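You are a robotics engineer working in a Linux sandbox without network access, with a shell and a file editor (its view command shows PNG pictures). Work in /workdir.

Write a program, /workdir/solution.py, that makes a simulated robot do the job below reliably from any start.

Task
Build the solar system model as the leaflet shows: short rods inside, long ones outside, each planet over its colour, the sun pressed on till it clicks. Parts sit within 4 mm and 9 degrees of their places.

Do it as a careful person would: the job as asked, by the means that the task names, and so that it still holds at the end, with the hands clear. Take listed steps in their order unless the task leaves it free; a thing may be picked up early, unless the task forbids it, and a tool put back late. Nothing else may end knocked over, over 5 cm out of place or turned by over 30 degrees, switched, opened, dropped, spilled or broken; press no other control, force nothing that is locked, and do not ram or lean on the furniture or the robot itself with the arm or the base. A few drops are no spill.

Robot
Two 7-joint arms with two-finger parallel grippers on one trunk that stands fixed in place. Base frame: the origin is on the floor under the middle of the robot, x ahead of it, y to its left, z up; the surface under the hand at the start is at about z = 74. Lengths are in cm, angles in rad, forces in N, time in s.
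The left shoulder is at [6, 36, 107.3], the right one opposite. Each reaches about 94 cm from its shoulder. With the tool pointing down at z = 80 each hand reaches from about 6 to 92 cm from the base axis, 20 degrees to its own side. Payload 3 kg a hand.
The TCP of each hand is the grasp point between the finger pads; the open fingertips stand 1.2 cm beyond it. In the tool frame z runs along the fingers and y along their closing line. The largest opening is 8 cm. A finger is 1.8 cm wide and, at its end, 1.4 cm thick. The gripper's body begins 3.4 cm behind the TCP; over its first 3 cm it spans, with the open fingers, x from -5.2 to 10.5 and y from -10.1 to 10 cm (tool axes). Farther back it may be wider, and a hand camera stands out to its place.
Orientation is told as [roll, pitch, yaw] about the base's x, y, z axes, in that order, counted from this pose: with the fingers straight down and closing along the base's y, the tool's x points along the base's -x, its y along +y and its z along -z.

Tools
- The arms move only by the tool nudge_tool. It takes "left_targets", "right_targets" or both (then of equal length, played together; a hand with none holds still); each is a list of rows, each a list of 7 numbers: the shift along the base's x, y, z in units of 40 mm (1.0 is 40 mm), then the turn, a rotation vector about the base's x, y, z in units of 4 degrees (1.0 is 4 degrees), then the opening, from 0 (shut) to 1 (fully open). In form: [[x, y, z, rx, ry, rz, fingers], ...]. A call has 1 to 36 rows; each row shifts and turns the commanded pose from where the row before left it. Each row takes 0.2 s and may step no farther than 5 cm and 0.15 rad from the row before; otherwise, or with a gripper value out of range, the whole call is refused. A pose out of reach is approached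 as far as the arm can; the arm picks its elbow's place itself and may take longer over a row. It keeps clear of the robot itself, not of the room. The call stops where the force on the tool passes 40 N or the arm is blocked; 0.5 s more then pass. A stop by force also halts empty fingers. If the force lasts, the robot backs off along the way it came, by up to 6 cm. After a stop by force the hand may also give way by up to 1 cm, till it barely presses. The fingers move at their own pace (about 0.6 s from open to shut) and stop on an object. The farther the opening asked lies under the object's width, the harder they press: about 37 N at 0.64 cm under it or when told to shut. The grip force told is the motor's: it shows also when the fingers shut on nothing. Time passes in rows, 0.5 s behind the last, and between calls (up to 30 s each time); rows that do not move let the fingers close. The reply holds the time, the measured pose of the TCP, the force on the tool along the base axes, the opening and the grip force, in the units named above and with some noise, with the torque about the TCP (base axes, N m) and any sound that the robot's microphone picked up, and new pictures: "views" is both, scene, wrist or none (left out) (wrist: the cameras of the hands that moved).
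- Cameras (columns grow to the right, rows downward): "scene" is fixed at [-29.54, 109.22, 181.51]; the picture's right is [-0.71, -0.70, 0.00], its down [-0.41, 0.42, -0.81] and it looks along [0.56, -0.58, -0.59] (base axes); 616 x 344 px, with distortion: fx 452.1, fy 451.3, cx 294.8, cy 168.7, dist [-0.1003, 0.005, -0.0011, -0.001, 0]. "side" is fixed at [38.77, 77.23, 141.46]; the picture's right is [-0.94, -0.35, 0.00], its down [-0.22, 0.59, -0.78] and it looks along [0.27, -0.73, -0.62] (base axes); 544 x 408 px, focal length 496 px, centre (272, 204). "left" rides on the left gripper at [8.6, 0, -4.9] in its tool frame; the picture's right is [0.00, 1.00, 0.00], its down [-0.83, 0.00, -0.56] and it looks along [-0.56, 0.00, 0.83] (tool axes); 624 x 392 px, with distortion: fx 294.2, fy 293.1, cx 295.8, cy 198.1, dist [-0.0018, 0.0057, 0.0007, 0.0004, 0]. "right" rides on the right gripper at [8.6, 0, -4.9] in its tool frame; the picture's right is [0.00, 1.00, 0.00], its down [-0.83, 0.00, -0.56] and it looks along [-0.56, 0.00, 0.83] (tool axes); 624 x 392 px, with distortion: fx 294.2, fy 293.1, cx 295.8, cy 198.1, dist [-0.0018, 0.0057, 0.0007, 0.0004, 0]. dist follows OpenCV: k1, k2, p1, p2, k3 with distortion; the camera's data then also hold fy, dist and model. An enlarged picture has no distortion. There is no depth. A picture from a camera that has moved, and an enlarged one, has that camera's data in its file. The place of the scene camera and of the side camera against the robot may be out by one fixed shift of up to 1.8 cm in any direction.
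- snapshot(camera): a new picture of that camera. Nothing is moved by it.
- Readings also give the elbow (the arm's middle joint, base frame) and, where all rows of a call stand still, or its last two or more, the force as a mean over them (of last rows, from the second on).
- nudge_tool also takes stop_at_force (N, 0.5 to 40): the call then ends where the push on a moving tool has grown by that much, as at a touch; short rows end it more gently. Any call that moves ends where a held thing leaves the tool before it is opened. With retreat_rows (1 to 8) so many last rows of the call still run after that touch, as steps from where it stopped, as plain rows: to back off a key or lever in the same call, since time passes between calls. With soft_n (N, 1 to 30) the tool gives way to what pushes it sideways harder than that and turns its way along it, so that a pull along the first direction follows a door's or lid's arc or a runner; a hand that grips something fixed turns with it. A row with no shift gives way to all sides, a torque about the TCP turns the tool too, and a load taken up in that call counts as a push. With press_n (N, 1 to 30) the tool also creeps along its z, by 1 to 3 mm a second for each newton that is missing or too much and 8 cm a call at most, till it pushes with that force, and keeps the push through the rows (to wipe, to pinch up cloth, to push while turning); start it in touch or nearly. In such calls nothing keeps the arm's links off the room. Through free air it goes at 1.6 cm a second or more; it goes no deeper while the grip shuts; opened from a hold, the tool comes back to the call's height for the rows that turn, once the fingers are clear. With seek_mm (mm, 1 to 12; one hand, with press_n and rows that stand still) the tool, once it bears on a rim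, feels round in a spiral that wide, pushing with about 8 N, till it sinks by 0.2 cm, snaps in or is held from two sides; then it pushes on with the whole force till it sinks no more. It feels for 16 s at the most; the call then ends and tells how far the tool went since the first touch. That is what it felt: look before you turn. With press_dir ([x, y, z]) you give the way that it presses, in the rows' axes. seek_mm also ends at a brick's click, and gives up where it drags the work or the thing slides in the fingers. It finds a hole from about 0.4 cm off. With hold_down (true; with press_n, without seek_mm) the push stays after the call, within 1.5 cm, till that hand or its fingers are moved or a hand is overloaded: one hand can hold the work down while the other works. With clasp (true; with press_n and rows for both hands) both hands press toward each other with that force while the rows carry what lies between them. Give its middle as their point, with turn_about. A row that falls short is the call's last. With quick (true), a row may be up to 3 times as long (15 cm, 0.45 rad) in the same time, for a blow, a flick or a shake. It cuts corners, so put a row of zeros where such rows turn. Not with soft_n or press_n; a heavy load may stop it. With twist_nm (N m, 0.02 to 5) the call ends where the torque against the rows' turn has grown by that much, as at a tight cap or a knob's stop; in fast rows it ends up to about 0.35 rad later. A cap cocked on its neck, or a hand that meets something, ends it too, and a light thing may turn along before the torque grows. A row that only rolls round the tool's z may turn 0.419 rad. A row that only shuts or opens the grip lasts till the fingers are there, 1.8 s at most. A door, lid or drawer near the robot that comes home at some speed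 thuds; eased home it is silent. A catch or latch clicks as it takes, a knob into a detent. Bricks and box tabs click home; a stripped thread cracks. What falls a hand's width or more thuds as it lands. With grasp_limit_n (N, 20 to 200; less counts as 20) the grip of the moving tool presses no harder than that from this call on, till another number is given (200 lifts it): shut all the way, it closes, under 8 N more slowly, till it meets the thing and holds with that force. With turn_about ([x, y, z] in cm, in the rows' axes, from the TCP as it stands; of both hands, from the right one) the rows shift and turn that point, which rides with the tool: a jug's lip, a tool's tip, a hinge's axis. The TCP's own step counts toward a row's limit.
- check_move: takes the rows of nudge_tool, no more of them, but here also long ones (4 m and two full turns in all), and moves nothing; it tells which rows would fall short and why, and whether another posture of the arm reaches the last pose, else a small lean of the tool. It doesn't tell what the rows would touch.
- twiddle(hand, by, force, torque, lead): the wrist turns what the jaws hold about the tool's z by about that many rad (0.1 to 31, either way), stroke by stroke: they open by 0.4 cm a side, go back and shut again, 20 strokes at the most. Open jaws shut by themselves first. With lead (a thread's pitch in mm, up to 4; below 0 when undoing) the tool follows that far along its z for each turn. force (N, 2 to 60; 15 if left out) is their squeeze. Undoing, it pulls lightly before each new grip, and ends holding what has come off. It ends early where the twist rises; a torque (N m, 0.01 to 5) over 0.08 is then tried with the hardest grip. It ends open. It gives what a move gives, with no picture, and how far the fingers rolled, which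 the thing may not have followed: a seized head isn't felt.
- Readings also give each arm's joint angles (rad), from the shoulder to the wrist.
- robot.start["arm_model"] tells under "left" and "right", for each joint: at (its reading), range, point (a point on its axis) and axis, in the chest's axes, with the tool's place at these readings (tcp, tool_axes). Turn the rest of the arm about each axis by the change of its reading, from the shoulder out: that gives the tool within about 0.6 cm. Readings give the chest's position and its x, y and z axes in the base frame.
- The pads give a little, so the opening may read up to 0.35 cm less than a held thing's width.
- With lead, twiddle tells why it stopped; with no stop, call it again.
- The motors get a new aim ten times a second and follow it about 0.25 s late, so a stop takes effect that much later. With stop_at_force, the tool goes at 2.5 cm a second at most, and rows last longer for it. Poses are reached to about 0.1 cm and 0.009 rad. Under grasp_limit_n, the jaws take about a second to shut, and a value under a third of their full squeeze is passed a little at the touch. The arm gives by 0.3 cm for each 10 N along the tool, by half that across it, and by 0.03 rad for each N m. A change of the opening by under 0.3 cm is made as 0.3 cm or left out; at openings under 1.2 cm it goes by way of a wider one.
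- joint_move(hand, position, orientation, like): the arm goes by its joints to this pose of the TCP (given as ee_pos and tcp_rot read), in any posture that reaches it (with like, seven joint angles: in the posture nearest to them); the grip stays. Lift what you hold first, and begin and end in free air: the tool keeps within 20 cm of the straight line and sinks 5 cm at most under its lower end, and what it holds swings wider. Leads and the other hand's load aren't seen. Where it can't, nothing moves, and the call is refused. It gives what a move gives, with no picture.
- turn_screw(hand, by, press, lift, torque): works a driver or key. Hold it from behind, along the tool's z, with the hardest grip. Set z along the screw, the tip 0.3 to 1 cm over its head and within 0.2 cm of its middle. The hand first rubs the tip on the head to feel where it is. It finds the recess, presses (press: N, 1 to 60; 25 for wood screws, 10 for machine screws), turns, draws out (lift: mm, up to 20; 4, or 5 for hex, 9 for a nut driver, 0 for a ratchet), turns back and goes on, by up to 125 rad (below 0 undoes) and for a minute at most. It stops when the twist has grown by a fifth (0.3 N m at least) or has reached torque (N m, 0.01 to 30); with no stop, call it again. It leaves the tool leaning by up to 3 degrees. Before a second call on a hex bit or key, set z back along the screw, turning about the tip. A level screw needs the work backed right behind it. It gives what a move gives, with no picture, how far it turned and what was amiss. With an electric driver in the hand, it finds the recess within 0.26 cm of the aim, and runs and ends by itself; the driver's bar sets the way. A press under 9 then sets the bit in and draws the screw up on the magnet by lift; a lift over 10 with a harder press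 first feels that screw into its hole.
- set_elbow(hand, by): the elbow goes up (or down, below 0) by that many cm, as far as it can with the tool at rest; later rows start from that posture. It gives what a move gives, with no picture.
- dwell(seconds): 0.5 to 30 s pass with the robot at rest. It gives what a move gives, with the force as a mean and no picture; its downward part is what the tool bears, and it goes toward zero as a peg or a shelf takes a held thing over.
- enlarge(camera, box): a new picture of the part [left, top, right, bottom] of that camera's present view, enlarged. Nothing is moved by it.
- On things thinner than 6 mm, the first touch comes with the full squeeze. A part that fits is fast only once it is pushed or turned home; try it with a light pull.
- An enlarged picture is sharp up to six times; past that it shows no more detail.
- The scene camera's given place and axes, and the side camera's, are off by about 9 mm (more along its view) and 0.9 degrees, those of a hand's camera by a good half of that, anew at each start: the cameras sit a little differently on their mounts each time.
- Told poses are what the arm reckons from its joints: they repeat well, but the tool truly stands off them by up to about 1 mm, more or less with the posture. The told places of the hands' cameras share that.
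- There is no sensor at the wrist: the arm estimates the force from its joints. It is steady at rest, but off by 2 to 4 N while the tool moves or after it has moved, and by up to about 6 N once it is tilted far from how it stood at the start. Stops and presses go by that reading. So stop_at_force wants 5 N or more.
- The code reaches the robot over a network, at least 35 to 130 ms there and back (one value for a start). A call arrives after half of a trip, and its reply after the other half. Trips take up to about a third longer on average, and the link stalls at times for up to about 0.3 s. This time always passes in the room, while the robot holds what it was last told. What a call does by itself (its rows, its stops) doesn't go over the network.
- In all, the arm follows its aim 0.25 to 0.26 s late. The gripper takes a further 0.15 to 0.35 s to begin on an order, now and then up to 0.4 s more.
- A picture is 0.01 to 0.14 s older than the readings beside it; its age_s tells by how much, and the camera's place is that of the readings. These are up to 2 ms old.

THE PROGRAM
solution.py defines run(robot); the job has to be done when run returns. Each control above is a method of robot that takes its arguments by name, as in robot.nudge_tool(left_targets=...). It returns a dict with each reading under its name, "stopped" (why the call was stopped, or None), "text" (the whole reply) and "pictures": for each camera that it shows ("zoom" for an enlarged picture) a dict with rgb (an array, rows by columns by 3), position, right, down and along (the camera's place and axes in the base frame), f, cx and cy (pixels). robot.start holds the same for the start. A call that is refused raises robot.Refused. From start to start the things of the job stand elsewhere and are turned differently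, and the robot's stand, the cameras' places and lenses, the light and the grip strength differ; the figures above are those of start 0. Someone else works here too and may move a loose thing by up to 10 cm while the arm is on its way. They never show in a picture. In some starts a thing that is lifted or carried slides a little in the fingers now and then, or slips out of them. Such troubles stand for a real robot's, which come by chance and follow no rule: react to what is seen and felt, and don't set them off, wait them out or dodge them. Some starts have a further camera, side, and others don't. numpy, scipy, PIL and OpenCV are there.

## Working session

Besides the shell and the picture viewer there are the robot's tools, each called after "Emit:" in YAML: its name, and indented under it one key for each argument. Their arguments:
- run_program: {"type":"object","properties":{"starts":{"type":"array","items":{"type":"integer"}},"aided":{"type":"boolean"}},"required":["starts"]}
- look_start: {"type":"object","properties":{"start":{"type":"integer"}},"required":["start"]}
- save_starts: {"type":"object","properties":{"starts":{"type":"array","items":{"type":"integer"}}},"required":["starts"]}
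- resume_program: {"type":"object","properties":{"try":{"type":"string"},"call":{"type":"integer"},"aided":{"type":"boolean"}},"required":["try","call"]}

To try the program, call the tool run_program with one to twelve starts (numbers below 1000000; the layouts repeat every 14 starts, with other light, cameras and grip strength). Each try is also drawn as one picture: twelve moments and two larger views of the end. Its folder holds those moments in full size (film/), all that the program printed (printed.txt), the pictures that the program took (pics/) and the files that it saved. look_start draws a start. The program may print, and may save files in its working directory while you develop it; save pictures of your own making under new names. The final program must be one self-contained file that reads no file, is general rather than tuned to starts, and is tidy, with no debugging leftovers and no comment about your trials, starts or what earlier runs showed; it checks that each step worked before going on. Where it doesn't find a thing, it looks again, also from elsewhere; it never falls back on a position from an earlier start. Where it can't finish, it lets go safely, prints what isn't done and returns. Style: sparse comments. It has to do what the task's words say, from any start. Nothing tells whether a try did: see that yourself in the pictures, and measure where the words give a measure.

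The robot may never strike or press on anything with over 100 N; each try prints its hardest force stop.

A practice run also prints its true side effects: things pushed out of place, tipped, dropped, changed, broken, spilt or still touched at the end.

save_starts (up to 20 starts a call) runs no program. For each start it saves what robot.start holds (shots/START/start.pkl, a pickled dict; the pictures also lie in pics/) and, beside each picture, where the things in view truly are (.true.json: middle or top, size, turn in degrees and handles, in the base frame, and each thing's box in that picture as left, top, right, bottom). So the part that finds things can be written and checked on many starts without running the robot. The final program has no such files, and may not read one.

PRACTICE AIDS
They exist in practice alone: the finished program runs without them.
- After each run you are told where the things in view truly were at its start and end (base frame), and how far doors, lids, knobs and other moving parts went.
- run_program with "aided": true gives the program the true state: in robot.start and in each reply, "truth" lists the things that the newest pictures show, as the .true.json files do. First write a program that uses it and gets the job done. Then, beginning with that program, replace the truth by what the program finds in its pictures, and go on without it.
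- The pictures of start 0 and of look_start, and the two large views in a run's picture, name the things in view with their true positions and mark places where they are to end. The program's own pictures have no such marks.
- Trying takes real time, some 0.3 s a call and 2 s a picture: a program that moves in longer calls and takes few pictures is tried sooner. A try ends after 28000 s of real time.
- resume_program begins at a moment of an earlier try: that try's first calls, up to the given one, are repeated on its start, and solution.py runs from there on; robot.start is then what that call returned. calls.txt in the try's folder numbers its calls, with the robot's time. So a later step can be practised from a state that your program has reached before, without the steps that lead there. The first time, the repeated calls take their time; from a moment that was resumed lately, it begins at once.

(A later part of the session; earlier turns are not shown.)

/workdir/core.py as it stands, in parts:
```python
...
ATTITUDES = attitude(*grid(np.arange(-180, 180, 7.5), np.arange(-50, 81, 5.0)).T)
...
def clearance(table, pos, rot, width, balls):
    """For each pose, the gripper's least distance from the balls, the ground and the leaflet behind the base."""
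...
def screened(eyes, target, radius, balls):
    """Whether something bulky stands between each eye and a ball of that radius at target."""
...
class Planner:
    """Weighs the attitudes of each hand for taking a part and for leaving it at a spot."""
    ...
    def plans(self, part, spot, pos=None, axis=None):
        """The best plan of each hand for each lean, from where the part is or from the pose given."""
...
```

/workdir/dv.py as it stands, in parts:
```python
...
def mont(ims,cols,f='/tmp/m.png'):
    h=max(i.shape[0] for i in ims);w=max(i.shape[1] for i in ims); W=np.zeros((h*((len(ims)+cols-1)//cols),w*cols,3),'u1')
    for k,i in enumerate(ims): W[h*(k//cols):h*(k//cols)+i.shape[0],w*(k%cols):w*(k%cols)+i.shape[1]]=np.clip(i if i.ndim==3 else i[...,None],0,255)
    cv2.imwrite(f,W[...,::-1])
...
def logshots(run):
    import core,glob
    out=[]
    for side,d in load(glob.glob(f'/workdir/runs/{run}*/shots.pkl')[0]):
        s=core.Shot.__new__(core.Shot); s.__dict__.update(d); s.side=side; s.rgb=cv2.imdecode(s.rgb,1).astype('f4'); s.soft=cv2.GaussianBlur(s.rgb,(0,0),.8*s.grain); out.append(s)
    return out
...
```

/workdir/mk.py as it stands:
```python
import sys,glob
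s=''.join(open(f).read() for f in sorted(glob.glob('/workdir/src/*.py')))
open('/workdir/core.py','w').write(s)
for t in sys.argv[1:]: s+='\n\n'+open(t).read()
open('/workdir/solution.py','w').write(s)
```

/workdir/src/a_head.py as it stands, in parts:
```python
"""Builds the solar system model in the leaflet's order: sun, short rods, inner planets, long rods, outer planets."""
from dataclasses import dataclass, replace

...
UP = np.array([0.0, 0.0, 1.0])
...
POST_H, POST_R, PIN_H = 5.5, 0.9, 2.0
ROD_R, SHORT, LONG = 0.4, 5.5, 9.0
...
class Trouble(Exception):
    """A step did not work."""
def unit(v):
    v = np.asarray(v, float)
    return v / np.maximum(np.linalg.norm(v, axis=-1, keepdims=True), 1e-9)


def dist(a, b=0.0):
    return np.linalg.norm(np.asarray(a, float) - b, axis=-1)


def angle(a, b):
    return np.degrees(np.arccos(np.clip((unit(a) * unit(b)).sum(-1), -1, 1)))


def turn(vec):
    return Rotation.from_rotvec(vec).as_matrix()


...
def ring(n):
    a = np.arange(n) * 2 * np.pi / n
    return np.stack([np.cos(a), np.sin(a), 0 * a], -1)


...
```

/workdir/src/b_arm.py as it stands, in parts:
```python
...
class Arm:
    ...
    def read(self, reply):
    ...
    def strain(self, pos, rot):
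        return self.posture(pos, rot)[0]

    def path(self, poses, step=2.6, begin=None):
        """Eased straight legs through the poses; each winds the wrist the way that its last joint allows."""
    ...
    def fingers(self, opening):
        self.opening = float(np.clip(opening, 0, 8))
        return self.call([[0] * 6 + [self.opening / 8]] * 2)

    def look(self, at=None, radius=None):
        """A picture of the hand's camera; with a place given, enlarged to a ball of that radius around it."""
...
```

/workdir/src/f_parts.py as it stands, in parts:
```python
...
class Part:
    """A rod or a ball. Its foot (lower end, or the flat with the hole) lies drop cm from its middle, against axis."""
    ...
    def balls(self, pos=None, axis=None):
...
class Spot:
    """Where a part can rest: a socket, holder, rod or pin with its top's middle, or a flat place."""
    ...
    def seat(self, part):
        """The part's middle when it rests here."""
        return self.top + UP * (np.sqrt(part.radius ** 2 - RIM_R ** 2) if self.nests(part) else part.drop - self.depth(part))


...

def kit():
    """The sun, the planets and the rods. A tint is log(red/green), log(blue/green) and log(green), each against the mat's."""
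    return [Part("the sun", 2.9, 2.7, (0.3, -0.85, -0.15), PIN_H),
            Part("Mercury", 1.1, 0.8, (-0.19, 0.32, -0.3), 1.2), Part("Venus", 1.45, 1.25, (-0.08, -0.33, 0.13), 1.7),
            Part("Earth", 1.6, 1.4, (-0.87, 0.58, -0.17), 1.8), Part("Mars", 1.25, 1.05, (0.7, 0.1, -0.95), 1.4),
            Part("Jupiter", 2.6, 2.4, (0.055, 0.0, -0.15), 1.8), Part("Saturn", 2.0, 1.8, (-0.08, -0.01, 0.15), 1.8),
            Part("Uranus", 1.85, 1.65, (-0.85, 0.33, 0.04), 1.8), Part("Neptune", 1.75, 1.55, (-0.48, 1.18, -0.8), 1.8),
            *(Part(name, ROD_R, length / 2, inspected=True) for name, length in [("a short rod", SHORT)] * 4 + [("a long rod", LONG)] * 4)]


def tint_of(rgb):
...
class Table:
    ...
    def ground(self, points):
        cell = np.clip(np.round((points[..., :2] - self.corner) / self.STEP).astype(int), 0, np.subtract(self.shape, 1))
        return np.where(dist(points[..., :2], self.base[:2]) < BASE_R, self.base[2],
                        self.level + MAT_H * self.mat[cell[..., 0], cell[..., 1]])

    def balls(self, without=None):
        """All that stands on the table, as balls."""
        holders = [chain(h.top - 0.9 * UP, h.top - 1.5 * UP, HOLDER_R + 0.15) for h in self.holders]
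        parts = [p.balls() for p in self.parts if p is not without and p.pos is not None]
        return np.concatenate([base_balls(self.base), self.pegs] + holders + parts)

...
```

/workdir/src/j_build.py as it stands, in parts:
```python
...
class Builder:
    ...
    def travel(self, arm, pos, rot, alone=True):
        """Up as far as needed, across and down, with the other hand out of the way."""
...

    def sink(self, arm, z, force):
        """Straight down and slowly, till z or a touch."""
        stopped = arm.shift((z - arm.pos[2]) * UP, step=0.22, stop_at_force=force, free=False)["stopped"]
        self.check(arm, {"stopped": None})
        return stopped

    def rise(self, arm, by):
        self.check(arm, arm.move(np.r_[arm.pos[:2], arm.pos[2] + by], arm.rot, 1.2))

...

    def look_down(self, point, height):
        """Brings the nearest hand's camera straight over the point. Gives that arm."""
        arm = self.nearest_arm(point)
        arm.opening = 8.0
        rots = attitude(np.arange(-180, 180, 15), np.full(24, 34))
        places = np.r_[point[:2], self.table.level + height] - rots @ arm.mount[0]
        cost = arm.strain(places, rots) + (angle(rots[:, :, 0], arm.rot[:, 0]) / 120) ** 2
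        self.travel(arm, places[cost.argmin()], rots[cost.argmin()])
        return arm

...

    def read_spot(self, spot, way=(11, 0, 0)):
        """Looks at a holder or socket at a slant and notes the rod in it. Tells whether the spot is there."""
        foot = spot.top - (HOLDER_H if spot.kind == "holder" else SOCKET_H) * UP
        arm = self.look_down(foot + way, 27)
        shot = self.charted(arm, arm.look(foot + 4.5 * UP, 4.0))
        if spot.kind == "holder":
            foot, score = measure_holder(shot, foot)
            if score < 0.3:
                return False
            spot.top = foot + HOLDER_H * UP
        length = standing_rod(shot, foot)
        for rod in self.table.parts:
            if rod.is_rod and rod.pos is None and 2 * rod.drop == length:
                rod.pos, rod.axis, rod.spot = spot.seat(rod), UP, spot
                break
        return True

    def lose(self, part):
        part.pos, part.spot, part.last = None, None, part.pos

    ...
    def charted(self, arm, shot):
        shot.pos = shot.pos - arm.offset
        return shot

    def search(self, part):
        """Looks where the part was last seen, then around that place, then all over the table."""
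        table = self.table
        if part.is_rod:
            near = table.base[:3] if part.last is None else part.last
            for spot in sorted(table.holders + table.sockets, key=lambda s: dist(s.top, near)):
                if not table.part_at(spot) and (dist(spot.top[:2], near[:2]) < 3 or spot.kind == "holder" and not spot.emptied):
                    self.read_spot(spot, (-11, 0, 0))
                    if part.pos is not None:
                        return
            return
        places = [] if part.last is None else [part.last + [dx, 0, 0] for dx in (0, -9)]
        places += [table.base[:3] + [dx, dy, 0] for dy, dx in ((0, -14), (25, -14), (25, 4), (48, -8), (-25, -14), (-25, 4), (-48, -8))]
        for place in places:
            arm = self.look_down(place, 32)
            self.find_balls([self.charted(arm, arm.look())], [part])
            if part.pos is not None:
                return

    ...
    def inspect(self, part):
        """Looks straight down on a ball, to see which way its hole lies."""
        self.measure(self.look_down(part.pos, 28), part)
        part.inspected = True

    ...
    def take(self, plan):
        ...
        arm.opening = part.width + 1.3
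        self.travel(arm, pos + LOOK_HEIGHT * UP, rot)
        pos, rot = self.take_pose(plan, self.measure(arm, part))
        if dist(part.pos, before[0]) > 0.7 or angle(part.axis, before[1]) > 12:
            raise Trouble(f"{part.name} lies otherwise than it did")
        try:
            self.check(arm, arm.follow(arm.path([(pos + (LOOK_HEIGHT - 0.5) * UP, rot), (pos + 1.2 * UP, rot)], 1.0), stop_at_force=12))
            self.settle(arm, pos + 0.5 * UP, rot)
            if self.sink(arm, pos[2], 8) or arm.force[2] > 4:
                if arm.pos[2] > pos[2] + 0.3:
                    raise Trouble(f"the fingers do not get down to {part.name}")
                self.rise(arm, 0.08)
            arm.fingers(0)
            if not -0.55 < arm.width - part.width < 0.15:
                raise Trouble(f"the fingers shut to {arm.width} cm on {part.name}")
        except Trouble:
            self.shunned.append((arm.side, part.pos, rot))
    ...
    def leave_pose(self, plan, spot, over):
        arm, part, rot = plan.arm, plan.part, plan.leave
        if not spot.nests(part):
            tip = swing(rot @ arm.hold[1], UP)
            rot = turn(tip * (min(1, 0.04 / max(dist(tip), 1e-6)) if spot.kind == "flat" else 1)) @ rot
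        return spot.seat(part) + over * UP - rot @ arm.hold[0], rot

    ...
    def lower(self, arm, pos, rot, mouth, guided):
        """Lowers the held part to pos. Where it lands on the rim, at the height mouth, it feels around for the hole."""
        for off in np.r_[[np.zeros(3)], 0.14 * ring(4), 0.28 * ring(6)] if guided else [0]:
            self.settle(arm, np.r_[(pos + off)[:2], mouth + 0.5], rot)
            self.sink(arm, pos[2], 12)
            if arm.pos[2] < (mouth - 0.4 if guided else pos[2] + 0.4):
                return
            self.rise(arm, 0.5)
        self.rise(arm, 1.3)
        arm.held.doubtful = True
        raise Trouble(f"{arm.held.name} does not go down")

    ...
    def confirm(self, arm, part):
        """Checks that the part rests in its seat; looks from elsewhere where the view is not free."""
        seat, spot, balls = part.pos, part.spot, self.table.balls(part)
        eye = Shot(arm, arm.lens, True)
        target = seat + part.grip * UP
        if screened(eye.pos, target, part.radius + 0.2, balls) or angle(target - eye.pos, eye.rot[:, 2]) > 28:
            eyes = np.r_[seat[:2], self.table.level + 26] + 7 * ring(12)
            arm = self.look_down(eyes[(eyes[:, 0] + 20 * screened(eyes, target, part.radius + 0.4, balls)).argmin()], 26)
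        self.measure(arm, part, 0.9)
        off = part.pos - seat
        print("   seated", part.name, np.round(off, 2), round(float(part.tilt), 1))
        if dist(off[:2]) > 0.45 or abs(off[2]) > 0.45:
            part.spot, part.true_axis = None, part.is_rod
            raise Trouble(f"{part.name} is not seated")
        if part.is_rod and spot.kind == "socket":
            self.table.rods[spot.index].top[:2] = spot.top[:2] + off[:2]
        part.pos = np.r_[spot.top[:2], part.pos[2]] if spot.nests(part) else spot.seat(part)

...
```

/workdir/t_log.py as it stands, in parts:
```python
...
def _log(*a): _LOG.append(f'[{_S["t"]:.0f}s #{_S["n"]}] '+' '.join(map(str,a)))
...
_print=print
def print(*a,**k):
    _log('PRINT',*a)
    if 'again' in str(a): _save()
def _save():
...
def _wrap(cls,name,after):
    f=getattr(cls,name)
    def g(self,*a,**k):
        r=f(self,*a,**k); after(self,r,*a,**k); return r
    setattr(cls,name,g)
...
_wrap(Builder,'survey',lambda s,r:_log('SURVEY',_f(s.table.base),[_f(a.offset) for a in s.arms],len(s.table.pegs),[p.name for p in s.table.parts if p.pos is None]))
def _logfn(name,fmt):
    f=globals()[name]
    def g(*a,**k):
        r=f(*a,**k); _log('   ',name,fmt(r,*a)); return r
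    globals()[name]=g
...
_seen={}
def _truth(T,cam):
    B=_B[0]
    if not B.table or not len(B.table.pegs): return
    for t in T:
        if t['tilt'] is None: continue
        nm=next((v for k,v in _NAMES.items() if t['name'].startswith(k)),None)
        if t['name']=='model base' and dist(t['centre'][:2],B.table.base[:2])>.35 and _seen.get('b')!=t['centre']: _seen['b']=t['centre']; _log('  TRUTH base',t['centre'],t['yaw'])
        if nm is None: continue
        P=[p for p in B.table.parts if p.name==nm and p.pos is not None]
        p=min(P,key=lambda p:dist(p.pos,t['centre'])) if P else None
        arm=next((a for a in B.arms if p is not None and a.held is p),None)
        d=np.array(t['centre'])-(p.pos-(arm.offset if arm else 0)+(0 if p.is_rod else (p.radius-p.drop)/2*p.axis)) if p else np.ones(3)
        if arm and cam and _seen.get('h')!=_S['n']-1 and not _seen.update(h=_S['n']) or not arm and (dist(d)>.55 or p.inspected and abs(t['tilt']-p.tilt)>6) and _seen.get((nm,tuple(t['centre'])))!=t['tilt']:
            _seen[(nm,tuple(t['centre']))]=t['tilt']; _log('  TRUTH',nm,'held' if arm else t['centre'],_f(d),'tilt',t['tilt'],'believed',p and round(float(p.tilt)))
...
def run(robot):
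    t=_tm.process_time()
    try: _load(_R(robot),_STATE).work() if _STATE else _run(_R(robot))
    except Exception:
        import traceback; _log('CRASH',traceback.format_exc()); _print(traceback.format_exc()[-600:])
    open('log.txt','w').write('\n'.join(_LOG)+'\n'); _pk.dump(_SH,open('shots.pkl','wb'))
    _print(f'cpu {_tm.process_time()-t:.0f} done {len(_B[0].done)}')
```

```bash
cd /workdir && cat > ed.py <<'E'
def sub(f,a,b):
    p='/workdir/src/'+f if not f.startswith('t_') else '/workdir/'+f
    s=open(p).read(); assert s.count(a)==1,(f,a,s.count(a)); open(p,'w').write(s.replace(a,b))
def fn(f,name,new):
    """replace a whole def (top-level or method) by name"""
    import re
    p='/workdir/src/'+f; L=open(p).read().split('\n')
    i=[k for k,l in enumerate(L) if re.match(rf'\s*def {name}\(',l)]; assert len(i)==1,(name,i); i=i[0]
    ind=len(L[i])-len(L[i].lstrip()); j=i+1
    while j<len(L) and (not L[j].strip() or len(L[j])-len(L[j].lstrip())>ind): j+=1
    while not L[j-1].strip(): j-=1
    open(p,'w').write('\n'.join(L[:i]+(new.strip('\n').split('\n') if new else [])+L[j+(0 if new else 1):]))
J='j_build.py'
E
python3 - <<'E'
from ed import *
fn('f_parts.py','kit','''
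def kit():
    """The sun, the planets and the rods. A tint is log(red/green), log(blue/green) and log(green), each against the mat's."""
    return [Part("the sun", 2.895, 2.7, (0.3, -0.9, -0.05), PIN_H),
            Part("Mercury", 1.095, 0.8, (-0.2, 0.33, -0.2), 1.25), Part("Venus", 1.44, 1.25, (-0.08, -0.34, 0.15), 1.65),
            Part("Earth", 1.585, 1.4, (-0.88, 0.59, -0.17), 1.8), Part("Mars", 1.23, 1.05, (0.72, 0.1, -0.9), 1.45),
            Part("Jupiter", 2.555, 2.4, (0.055, 0.0, -0.05), 2.0), Part("Saturn", 1.995, 1.8, (-0.08, 0.0, 0.25), 2.0),
            Part("Uranus", 1.845, 1.65, (-0.88, 0.34, 0.15), 2.0), Part("Neptune", 1.74, 1.55, (-0.48, 1.18, -0.72), 2.0),
            *(Part(name, ROD_R, length / 2, inspected=True) for name, length in [("a short rod", SHORT)] * 4 + [("a long rod", LONG)] * 4)]
''')
fn(J,'look_down','''
    def look_at(self, target, way):
        """Brings a hand's camera to face the target from that way off it, or else from nearer by. Gives that arm."""
        for back in (0, 7, 14):
            for arm in sorted(self.arms, key=lambda arm: dist(arm.shoulder, target)):
                eye = target + way - back * unit((target - arm.shoulder) * [1, 1, 0])
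                off = angle(ATTITUDES @ arm.mount[1][:, 2], target - eye)
                rots = ATTITUDES[off < 7]
                places = eye - rots @ arm.mount[0]
                cost = arm.strain(places, rots) + (angle(rots[:, :, 0], arm.rot[:, 0]) / 120) ** 2 + (off[off < 7] / 7) ** 2
                cost[clearance(self.table, places, rots, 8.0, self.table.balls()) < 2] = np.inf
                if cost.min() < 12:
                    arm.opening = 8.0
                    with suppress(Trouble):
                        self.travel(arm, places[cost.argmin()], rots[cost.argmin()])
                        return arm
        raise Trouble(f"no camera gets to see {np.round(target)}")
''')
sub('a_head.py','from dataclasses','from contextlib import suppress\nfrom dataclasses')
sub(J,'''        arm = self.look_down(foot + way, 27)
        shot = self.charted(arm, arm.look(foot + 4.5 * UP, 4.0))''','''        arm = self.look_at(foot + 5 * UP, way)
        shot = self.charted(arm, arm.look(foot + 5.3 * UP, 3.8))''')
sub(J,'way=(11, 0, 0)','way=(10, 0, 20)')
sub(J,'(-11, 0, 0))','(-10, 0, 20))')
sub(J,'''            arm = self.look_down(place, 32)''','''            arm = self.look_at(np.r_[place[:2], table.level], 32 * UP)''')
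sub(J,'self.look_down(part.pos, 28)','self.look_at(part.pos, 26 * UP)')
sub(J,'''            eyes = np.r_[seat[:2], self.table.level + 26] + 7 * ring(12)
            arm = self.look_down(eyes[(eyes[:, 0] + 20 * screened(eyes, target, part.radius + 0.4, balls)).argmin()], 26)''',
'''            ways = 19 * UP + 7 * ring(12)
            arm = self.look_at(target, ways[(ways[:, 0] + 20 * screened(target + ways, target, part.radius + 0.4, balls)).argmin()])''')
sub(J,'''            if self.sink(arm, pos[2], 8) or arm.force[2] > 4:''','''            if self.sink(arm, pos[2]) or arm.force[2] > 4:''')
sub(J,'def sink(self, arm, z, force):','def sink(self, arm, z):')
sub(J,'stop_at_force=force,','stop_at_force=12,')
sub(J,'self.sink(arm, pos[2], 12)','self.sink(arm, pos[2])')
sub('t_log.py','''        if nm is None: continue
''','''        if nm is None: continue
        if 'rod' not in nm and not any(a.held for a in B.arms if a.held and a.held.name==nm):
            o=_seen.get('at'+nm)
            if o is not None and dist(o,t['centre'])>.16 and t['centre'][2]>81 and dist(o,t['centre'])<1 and abs(o[2]-t['centre'][2])<.15: _log('  TRUTH moved',nm,o,t['centre'],[0,0,0])
            if o is None or dist(o,t['centre'])>.16: _seen['at'+nm]=t['centre']
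''')
E
cat > t_rod.py <<'E'
def _work(self):
    T=self.table; rods=[p for p in T.parts if p.is_rod and p.pos is not None]
    short=[p for p in rods if p.drop<3]; long=[p for p in rods if p.drop>3]
    b=T.base[:3]
    for part,xy in ((short[0],b+[-5,-10,0]),(long[0],b+[-14,-17,0]),(short[1],b+[-20,10,0]),(long[1],b+[3,26,0])):
        try:
            spot=Spot('flat',np.r_[xy[:2],T.ground(xy)+3])
            plan=min(Planner(T,self.arms,[]).plans(part,spot),key=lambda m:m.cost); self.take(plan); arm=plan.arm
            pos,rot=self.leave_pose(plan,spot,0)
            self.travel(arm,pos,turn([.1,.15,0])@rot); arm.held=None; arm.fingers(3); self.lose(part); self.rise(arm,5)
            a=self.look_at(spot.top-3*UP,30*UP); a.look(); r=self.robot.snapshot(camera=a.side)
            for t in r['truth']:
                if 'rod' in t['name'] and t['tilt']>5: _log('LYING',t)
        except Trouble as e: print(e)
Builder.work=_work
E
python3 mk.py t_log.py t_rod.py
```

```text
(no output)
```

Emit:
run_program:
  starts: [17,23,24]
  aided: true

```text
start 17: the program ran to its end; ended at 77 s after 50 calls; force stops 0; side effects: none; picture: runs/025_start17/film.png
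truly, at the start (base frame, cm): model base middle [78.5, 1.0, 79.2], turned -90.0 degrees; short rod middle [68.5, 39.5, 77.3], turned -90.0 degrees; grey planet middle [62.8, 20.5, 75.6], turned 14.0 degrees; short rod middle [68.5, 33.7, 77.3], turned -90.0 degrees; yellow planet middle [82.4, 20.8, 75.9], turned 32.0 degrees; short rod middle [68.5, 27.9, 77.3], turned -90.0 degrees; blue and green planet middle [73.6, 28.9, 76.1], turned -114.0 degrees; short rod middle [68.5, 22.1, 77.3], turned -90.0 degrees; red planet middle [84.2, 32.4, 75.7], turned 100.0 degrees; long rod middle [68.5, -19.5, 79.1], turned -90.0 degrees; striped brown planet middle [79.6, -18.8, 77.1], turned -84.0 degrees; long rod middle [68.5, -25.3, 79.1], turned -90.0 degrees; ringed planet middle [85.6, -43.4, 75.9], turned -113.0 degrees; long rod middle [68.5, -31.1, 79.1], turned -90.0 degrees; teal planet middle [86.3, -25.4, 76.4], turned -67.0 degrees; long rod middle [68.5, -36.9, 79.1], turned -90.0 degrees
truly, at the end (base frame, cm): model base middle [78.5, 1.0, 79.2], turned -90.0 degrees; short rod middle [68.5, 39.5, 77.3], turned -90.0 degrees; grey planet middle [62.8, 20.5, 75.6], turned 14.0 degrees; short rod middle [68.5, 33.7, 77.3], turned -90.0 degrees; yellow planet middle [82.4, 20.8, 75.9], turned 32.0 degrees; short rod middle [68.5, 27.9, 77.3], turned -90.0 degrees; blue and green planet middle [73.6, 28.9, 76.1], turned -114.0 degrees; short rod middle [68.5, 22.1, 77.3], turned -90.0 degrees; red planet middle [84.2, 32.4, 75.7], turned 100.0 degrees; long rod middle [68.5, -19.5, 79.1], turned -90.0 degrees; striped brown planet middle [79.6, -18.8, 77.1], turned -84.0 degrees; long rod middle [68.5, -25.3, 79.1], turned -90.0 degrees; ringed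 planet middle [85.6, -43.4, 75.9], turned -113.0 degrees; long rod middle [68.5, -31.1, 79.1], turned -90.0 degrees; teal planet middle [86.3, -25.4, 76.4], turned -67.0 degrees; long rod middle [68.5, -36.9, 79.1], turned -90.0 degrees
Traceback (most recent call last):
  File "solution.py", line 1745, in run
    try: _load(_R(robot),_STATE).work() if _STATE else _run(_R(robot))
                                                       ~~~~^^^^^^^^^^^
  File "solution.py", line 1648, in run
    Builder(robot).build()
    ~~~~~~~~~~~~~~~~~~~~^^
  File "solution.py", line 1627, in build
    self.work()
    ~~~~~~~~~^^
  File "solution.py", line 1759, in _work
    plan=min(Planner(T,self.arms,[]).plans(part,spot),key=lambda m:m.cost); self.take(plan); arm=plan.arm
ValueError: min() iterable argument is empty

cpu 17 done 0

start 23: the program ran to its end; ended at 75 s after 50 calls; force stops 0; side effects: none; picture: runs/025_start23/film.png
truly, at the start (base frame, cm): model base middle [78.5, -9.0, 79.2], turned -90.0 degrees; short rod middle [68.5, 29.5, 77.3], turned -90.0 degrees; grey planet middle [63.7, 10.0, 75.6], turned -90.0 degrees; short rod middle [68.5, 23.7, 77.3], turned -90.0 degrees; yellow planet middle [64.4, 22.7, 75.9], turned 155.0 degrees; short rod middle [68.5, 17.9, 77.3], turned -90.0 degrees; blue and green planet middle [58.6, 19.1, 75.5], turned -172.0 degrees; short rod middle [68.5, 12.1, 77.3], turned -90.0 degrees; red planet middle [74.2, 19.8, 75.7], turned 28.0 degrees; long rod middle [68.5, -29.5, 79.1], turned -90.0 degrees; striped brown planet middle [76.4, -35.4, 77.1], turned -126.0 degrees; long rod middle [68.5, -35.3, 79.1], turned -90.0 degrees; ringed planet middle [59.5, -49.1, 75.9], turned 138.0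 degrees; long rod middle [68.5, -41.1, 79.1], turned -90.0 degrees; teal planet middle [85.5, -30.0, 76.4], turned -90.0 degrees; long rod middle [68.5, -46.9, 79.1], turned -90.0 degrees
truly, at the end (base frame, cm): model base middle [78.5, -9.0, 79.2], turned -90.0 degrees; short rod middle [68.5, 29.5, 77.3], turned -90.0 degrees; grey planet middle [63.7, 10.0, 75.6], turned -90.0 degrees; short rod middle [68.5, 23.7, 77.3], turned -90.0 degrees; yellow planet middle [64.4, 22.7, 75.9], turned 155.0 degrees; short rod middle [68.5, 17.9, 77.3], turned -90.0 degrees; blue and green planet middle [58.6, 19.1, 75.5], turned -172.0 degrees; short rod middle [68.5, 12.1, 77.3], turned -90.0 degrees; red planet middle [74.2, 19.8, 75.7], turned 28.0 degrees; long rod middle [68.5, -29.5, 79.1], turned -90.0 degrees; striped brown planet middle [76.4, -35.4, 77.1], turned -126.0 degrees; long rod middle [68.5, -35.3, 79.1], turned -90.0 degrees; ringed planet middle [59.5, -49.1, 75.9], turned 138.0 degrees; long rod middle [68.5, -41.1, 79.1], turned -90.0 degrees; teal planet middle [85.5, -30.0, 76.4], turned -90.0 degrees; long rod middle [68.5, -46.9, 79.1], turned -90.0 degrees
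Traceback (most recent call last):
  File "solution.py", line 1745, in run
    try: _load(_R(robot),_STATE).work() if _STATE else _run(_R(robot))
                                                       ~~~~^^^^^^^^^^^
  File "solution.py", line 1648, in run
    Builder(robot).build()
    ~~~~~~~~~~~~~~~~~~~~^^
  File "solution.py", line 1627, in build
    self.work()
    ~~~~~~~~~^^
  File "solution.py", line 1759, in _work
    plan=min(Planner(T,self.arms,[]).plans(part,spot),key=lambda m:m.cost); self.take(plan); arm=plan.arm
ValueError: min() iterable argument is empty

cpu 17 done 0

start 24: the program ran to its end; ended at 76 s after 50 calls; force stops 0; side effects: none; picture: runs/025_start24/film.png
truly, at the start (base frame, cm): model base middle [78.5, 11.0, 79.2], turned -90.0 degrees; short rod middle [68.5, 49.5, 77.3], turned -90.0 degrees; grey planet middle [59.3, 29.0, 75.0], turned 177.0 degrees; short rod middle [68.5, 43.7, 77.3], turned -90.0 degrees; yellow planet middle [57.4, 40.4, 75.3], turned 23.0 degrees; short rod middle [68.5, 37.9, 77.3], turned -90.0 degrees; blue and green planet middle [73.3, 42.6, 76.1], turned 179.0 degrees; short rod middle [68.5, 32.1, 77.3], turned -90.0 degrees; red planet middle [62.7, 41.6, 75.7], turned 173.0 degrees; long rod middle [68.5, -9.5, 79.1], turned -90.0 degrees; striped brown planet middle [62.9, -23.1, 77.1], turned -35.0 degrees; long rod middle [68.5, -15.3, 79.1], turned -90.0 degrees; ringed planet middle [76.6, -37.3, 75.9], turned 77.0 degrees; long rod middle [68.5, -21.1, 79.1], turned -90.0 degrees; teal planet middle [84.5, -12.0, 76.4], turned 87.0 degrees; long rod middle [68.5, -26.9, 79.1], turned -90.0 degrees
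truly, at the end (base frame, cm): model base middle [78.5, 11.0, 79.2], turned -90.0 degrees; short rod middle [68.5, 49.5, 77.3], turned -90.0 degrees; grey planet middle [59.3, 29.0, 75.0], turned 177.0 degrees; short rod middle [68.5, 43.7, 77.3], turned -90.0 degrees; yellow planet middle [57.4, 40.4, 75.3], turned 23.0 degrees; blue and green planet middle [73.3, 42.6, 76.1], turned 179.0 degrees; red planet middle [62.7, 41.6, 75.7], turned 173.0 degrees; long rod middle [68.5, -9.5, 79.1], turned -90.0 degrees; striped brown planet middle [62.9, -23.1, 77.1], turned -35.0 degrees; long rod middle [68.5, -15.3, 79.1], turned -90.0 degrees; ringed planet middle [76.6, -37.3, 75.9], turned 77.0 degrees; long rod middle [68.5, -21.1, 79.1], turned -90.0 degrees; teal planet middle [84.5, -12.0, 76.4], turned 87.0 degrees; long rod middle [68.5, -26.9, 79.1], turned -90.0 degrees; dark blue planet middle [61.3, -15.5, 75.7], turned 145.0 degrees; orange sun middle [85.5, -19.0, 77.4], turned -90.0 degrees
Traceback (most recent call last):
  File "solution.py", line 1745, in run
    try: _load(_R(robot),_STATE).work() if _STATE else _run(_R(robot))
                                                       ~~~~^^^^^^^^^^^
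  File "solution.py", line 1648, in run
    Builder(robot).build()
    ~~~~~~~~~~~~~~~~~~~~^^
  File "solution.py", line 1627, in build
    self.work()
    ~~~~~~~~~^^
  File "solution.py", line 1759, in _work
    plan=min(Planner(T,self.arms,[]).plans(part,spot),key=lambda m:m.cost); self.take(plan); arm=plan.arm
ValueError: min() iterable argument is empty

cpu 16 done 0
```

```bash
cd /workdir && sed -i "s/spot=Spot('flat',np.r_\[xy\[:2\],T.ground(xy)+3\])/spot=Spot('holder',np.r_[xy[:2],T.ground(xy)+5])/; s/spot.top-3\*UP/spot.top-5*UP/" t_rod.py && python3 - <<'E'
from ed import *
sub('t_log.py',"def _logfn(name,fmt):","_wrap(Builder,'survey',lambda s,r:_save())\ndef _logfn(name,fmt):")
sub('t_log.py',"_print(traceback.format_exc()[-600:])","_print(traceback.format_exc()[-260:])")
E
python3 mk.py t_log.py t_rod.py; for s in 17 23 24; do python3 lg.py 025_start$s 20-50 | grep standing | cut -d' ' -f3- | tr '\n' ' '; echo; done
```

```text
9.0 [0.4,0.66] 9.0 [0.48,0.8] 9.0 [0.44,0.81] 9.0 [0.3,0.85] 5.5 [0.68,0.15] 5.5 [0.52,0.13] 5.5 [0.56,0.16] 5.5 [0.64,0.16] 
9.0 [0.44,0.72] 9.0 [0.43,0.71] 9.0 [0.29,0.75] 9.0 [0.36,0.73] 5.5 [0.7,0.25] 5.5 [0.64,0.12] 5.5 [0.77,0.24] 5.5 [0.56,0.09] 
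9.0 [0.48,0.88] 9.0 [0.52,0.81] 9.0 [0.45,0.69] 9.0 [0.41,0.64] 5.5 [0.66,0.12] 5.5 [0.69,0.14] 5.5 [0.69,0.16] 5.5 [0.62,0.15] 
```

Emit:
run_program:
  starts: [17,24]
  aided: true

```text
start 17: the program ran to its end; ended at 189 s after 105 calls; force stops 0; side effects: none; picture: runs/026_start17/film.png
truly, at the start (base frame, cm): model base middle [78.5, 1.0, 79.2], turned -90.0 degrees; short rod middle [68.5, 39.5, 77.3], turned -90.0 degrees; grey planet middle [62.8, 20.5, 75.6], turned 14.0 degrees; short rod middle [68.5, 33.7, 77.3], turned -90.0 degrees; yellow planet middle [82.4, 20.8, 75.9], turned 32.0 degrees; short rod middle [68.5, 27.9, 77.3], turned -90.0 degrees; blue and green planet middle [73.6, 28.9, 76.1], turned -114.0 degrees; short rod middle [68.5, 22.1, 77.3], turned -90.0 degrees; red planet middle [84.2, 32.4, 75.7], turned 100.0 degrees; long rod middle [68.5, -19.5, 79.1], turned -90.0 degrees; striped brown planet middle [79.6, -18.8, 77.1], turned -84.0 degrees; long rod middle [68.5, -25.3, 79.1], turned -90.0 degrees; ringed planet middle [85.6, -43.4, 75.9], turned -113.0 degrees; long rod middle [68.5, -31.1, 79.1], turned -90.0 degrees; teal planet middle [86.3, -25.4, 76.4], turned -67.0 degrees; long rod middle [68.5, -36.9, 79.1], turned -90.0 degrees
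truly, at the end (base frame, cm): model base middle [78.5, 1.0, 79.2], turned -90.0 degrees; short rod middle [68.5, 39.5, 77.3], turned -90.0 degrees; grey planet middle [62.8, 20.5, 75.6], turned 14.0 degrees; short rod middle [68.5, 33.7, 77.3], turned -90.0 degrees; yellow planet middle [82.4, 20.8, 75.9], turned 32.0 degrees; short rod middle [60.8, 8.4, 74.7], turned 56.0 degrees; blue and green planet middle [73.6, 28.9, 76.1], turned -114.0 degrees; short rod middle [76.0, -10.4, 76.8], turned -120.0 degrees; red planet middle [84.2, 32.4, 75.7], turned 100.0 degrees; long rod middle [68.5, -19.4, 79.1], turned -90.0 degrees; striped brown planet middle [79.6, -18.8, 77.1], turned -84.0 degrees; long rod middle [68.5, -25.3, 79.1], turned -90.0 degrees; ringed planet middle [85.6, -43.4, 75.9], turned -113.0 degrees; long rod middle [68.5, -31.1, 79.1], turned -90.0 degrees; teal planet middle [86.3, -25.4, 76.4], turned -67.0 degrees; long rod middle [69.2, -15.3, 75.0], turned -108.0 degrees
"solution.py", line 1627, in build
    self.work()
    ~~~~~~~~~^^
  File "solution.py", line 1760, in _work
    plan=min(Planner(T,self.arms,[]).plans(part,spot),key=lambda m:m.cost); self.take(plan); arm=plan.arm
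ValueError: min() iterable argument is empty

cpu 28 done 0

start 24: the program ran to its end; ended at 168 s after 120 calls; force stops 0; side effects: none; picture: runs/026_start24/film.png
truly, at the start (base frame, cm): model base middle [78.5, 11.0, 79.2], turned -90.0 degrees; short rod middle [68.5, 49.5, 77.3], turned -90.0 degrees; grey planet middle [59.3, 29.0, 75.0], turned 177.0 degrees; short rod middle [68.5, 43.7, 77.3], turned -90.0 degrees; yellow planet middle [57.4, 40.4, 75.3], turned 23.0 degrees; short rod middle [68.5, 37.9, 77.3], turned -90.0 degrees; blue and green planet middle [73.3, 42.6, 76.1], turned 179.0 degrees; short rod middle [68.5, 32.1, 77.3], turned -90.0 degrees; red planet middle [62.7, 41.6, 75.7], turned 173.0 degrees; long rod middle [68.5, -9.5, 79.1], turned -90.0 degrees; striped brown planet middle [62.9, -23.1, 77.1], turned -35.0 degrees; long rod middle [68.5, -15.3, 79.1], turned -90.0 degrees; ringed planet middle [76.6, -37.3, 75.9], turned 77.0 degrees; long rod middle [68.5, -21.1, 79.1], turned -90.0 degrees; teal planet middle [84.5, -12.0, 76.4], turned 87.0 degrees; long rod middle [68.5, -26.9, 79.1], turned -90.0 degrees
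truly, at the end (base frame, cm): model base middle [78.5, 11.0, 79.2], turned -90.0 degrees; grey planet middle [59.3, 29.0, 75.0], turned 177.0 degrees; short rod middle [68.5, 43.7, 77.3], turned -90.0 degrees; yellow planet middle [57.4, 40.4, 75.3], turned 23.0 degrees; blue and green planet middle [73.3, 42.6, 76.1], turned 179.0 degrees; red planet middle [62.7, 41.6, 75.7], turned 173.0 degrees; long rod middle [68.5, -9.5, 79.1], turned -90.0 degrees; striped brown planet middle [62.9, -23.1, 77.1], turned -35.0 degrees; long rod middle [68.5, -15.3, 79.1], turned -90.0 degrees; ringed planet middle [76.6, -37.3, 75.9], turned 77.0 degrees; long rod middle [85.8, 32.7, 75.0], turned -134.0 degrees; teal planet middle [84.5, -12.0, 76.4], turned 87.0 degrees; long rod middle [68.5, -26.9, 79.1], turned -90.0 degrees; dark blue planet middle [61.3, -15.5, 75.7], turned 145.0 degrees; orange sun middle [85.5, -19.0, 77.4], turned -90.0 degrees; planet board middle [78.5, 11.0, 75.2], turned -90.0 degrees
cpu 27 done 0
```

```bash
cd /workdir && grep -h "LYING\|PRINT" runs/026*/log.txt | cut -c1-210; cat > /tmp/a.py <<'E'
import sys; sys.path.insert(0,'/workdir')
from dv import *
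ims=[]
for run in ('026_start17','026_start24'):
    S=[s for s in logshots(run) if s.n>52 and s.grain<1.1]
    print([s.n for s in S])
    ims+=[s.rgb[60:340,130:480] for s in S]
mont(ims,4)
E
python3 /tmp/a.py
```

```text
[118s #68] LYING {'name': 'short rod', 'centre': [76.0, -10.4, 76.8], 'size': [0.8, 0.8, 5.5], 'yaw': -120.0, 'tilt': 90, 'foot_top_z': [76.3, 77.3]}
[151s #86] LYING {'name': 'short rod', 'centre': [76.0, -10.4, 76.8], 'size': [0.8, 0.8, 5.5], 'yaw': -120.0, 'tilt': 90, 'foot_top_z': [76.3, 77.3]}
[151s #86] LYING {'name': 'long rod', 'centre': [69.2, -15.3, 75.0], 'size': [0.8, 0.8, 9.0], 'yaw': -108.0, 'tilt': 90, 'foot_top_z': [74.6, 75.4]}
[188s #105] LYING {'name': 'short rod', 'centre': [60.8, 8.4, 74.7], 'size': [0.8, 0.8, 5.5], 'yaw': 56.0, 'tilt': 83, 'foot_top_z': [73.9, 75.5]}
[188s #105] LYING {'name': 'short rod', 'centre': [76.0, -10.4, 76.8], 'size': [0.8, 0.8, 5.5], 'yaw': -120.0, 'tilt': 90, 'foot_top_z': [76.3, 77.3]}
[188s #105] LYING {'name': 'long rod', 'centre': [69.2, -15.3, 75.0], 'size': [0.8, 0.8, 9.0], 'yaw': -108.0, 'tilt': 90, 'foot_top_z': [74.6, 75.4]}
[107s #82] PRINT no camera gets to see [74.  1. 76.]
[107s #85] PRINT the left hand has no way to [62. 60. 97.]
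[137s #103] LYING {'name': 'short rod', 'centre': [61.3, 19.2, 74.8], 'size': [0.8, 0.8, 5.5], 'yaw': -113.0, 'tilt': 82, 'foot_top_z': [73.8, 75.7]}
[137s #103] LYING {'name': 'short rod', 'centre': [75.7, -0.5, 76.8], 'size': [0.8, 0.8, 5.5], 'yaw': -124.0, 'tilt': 90, 'foot_top_z': [76.3, 77.3]}
[168s #120] LYING {'name': 'short rod', 'centre': [61.3, 19.2, 74.8], 'size': [0.8, 0.8, 5.5], 'yaw': -113.0, 'tilt': 82, 'foot_top_z': [73.8, 75.7]}
[168s #120] LYING {'name': 'short rod', 'centre': [75.7, -0.5, 76.8], 'size': [0.8, 0.8, 5.5], 'yaw': -124.0, 'tilt': 90, 'foot_top_z': [76.3, 77.3]}
[168s #120] LYING {'name': 'long rod', 'centre': [85.8, 32.7, 75.0], 'size': [0.8, 0.8, 9.0], 'yaw': -134.0, 'tilt': 90, 'foot_top_z': [74.5, 75.6]}
[67, 85, 104]
[102, 119]
```

View /tmp/m.png

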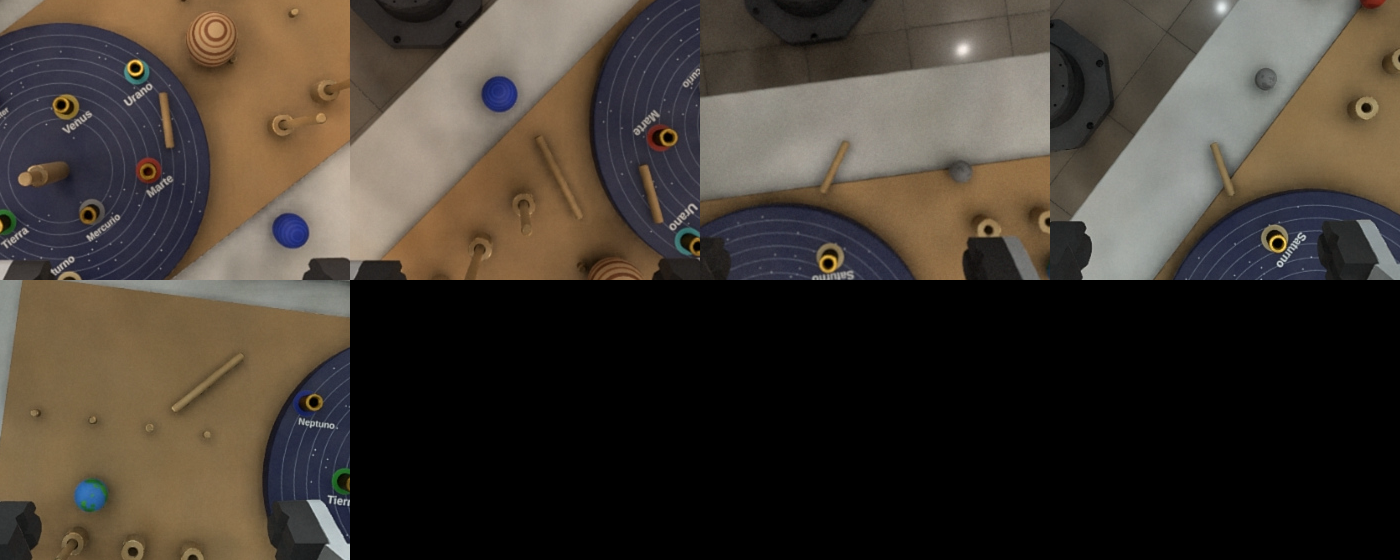

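```bash
cd /workdir && python3 lg.py 026_start24 55-90 | cut -c1-150 | head -12; grep check runs/026_start24/log.txt | cut -c1-330 | head -4
```

```text
== 026_start24
#60 took 0.7 [-0.69,-0.0,2.29] [0.34,0.0,-0.94]
#63 TRUTH a short rod [75.7,-0.5,76.8] [2.65,-1.9,-5.34] tilt 90 believed 10
#65 check left hand would fall short: row 3 (row 3: the arm is stretched; short by 1.8 cm and 0.0 rad; another posture of the arm reaches the last pos
#77 check left hand would fall short: row 3,4 (row 3: the arm is stretched; short by 1.8 cm and 0.0 rad; another posture of the arm reaches the last p
#80 check left hand would fall short: row 3 (row 3: the arm is stretched; short by 1.7 cm and 0.0 rad; another posture of the arm reaches the last pos
#82 PRINT no camera gets to see [74.  1. 76.]
#83 check left hand would fall short: row 3 (row 3: the arm is stretched; short by 1.7 cm and 0.0 rad; another posture of the arm reaches the last pos
#85 PRINT the left hand has no way to [62. 60. 97.]
#88 measure_rod [-0.13,0.06,-0.01] tilt 0.0 0.66
[107s #65]     check left hand would fall short: row 3 (row 3: the arm is stretched; short by 1.8 cm and 0.0 rad; another posture of the arm reaches the last pose)
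[107s #66]     check left hand would fall short: row 3 (row 3: the arm is stretched; short by 1.8 cm and 0.0 rad; another posture of the arm reaches the last pose)
[107s #67]     check left hand would fall short: row 3 (row 3: the arm is stretched; short by 0.9 cm and 0.0 rad; another posture of the arm reaches the last pose)
[107s #68]     check left hand would fall short: row 3 (row 3: the arm is stretched; short by 0.9 cm and 0.0 rad; another posture of the arm reaches the last pose)
```

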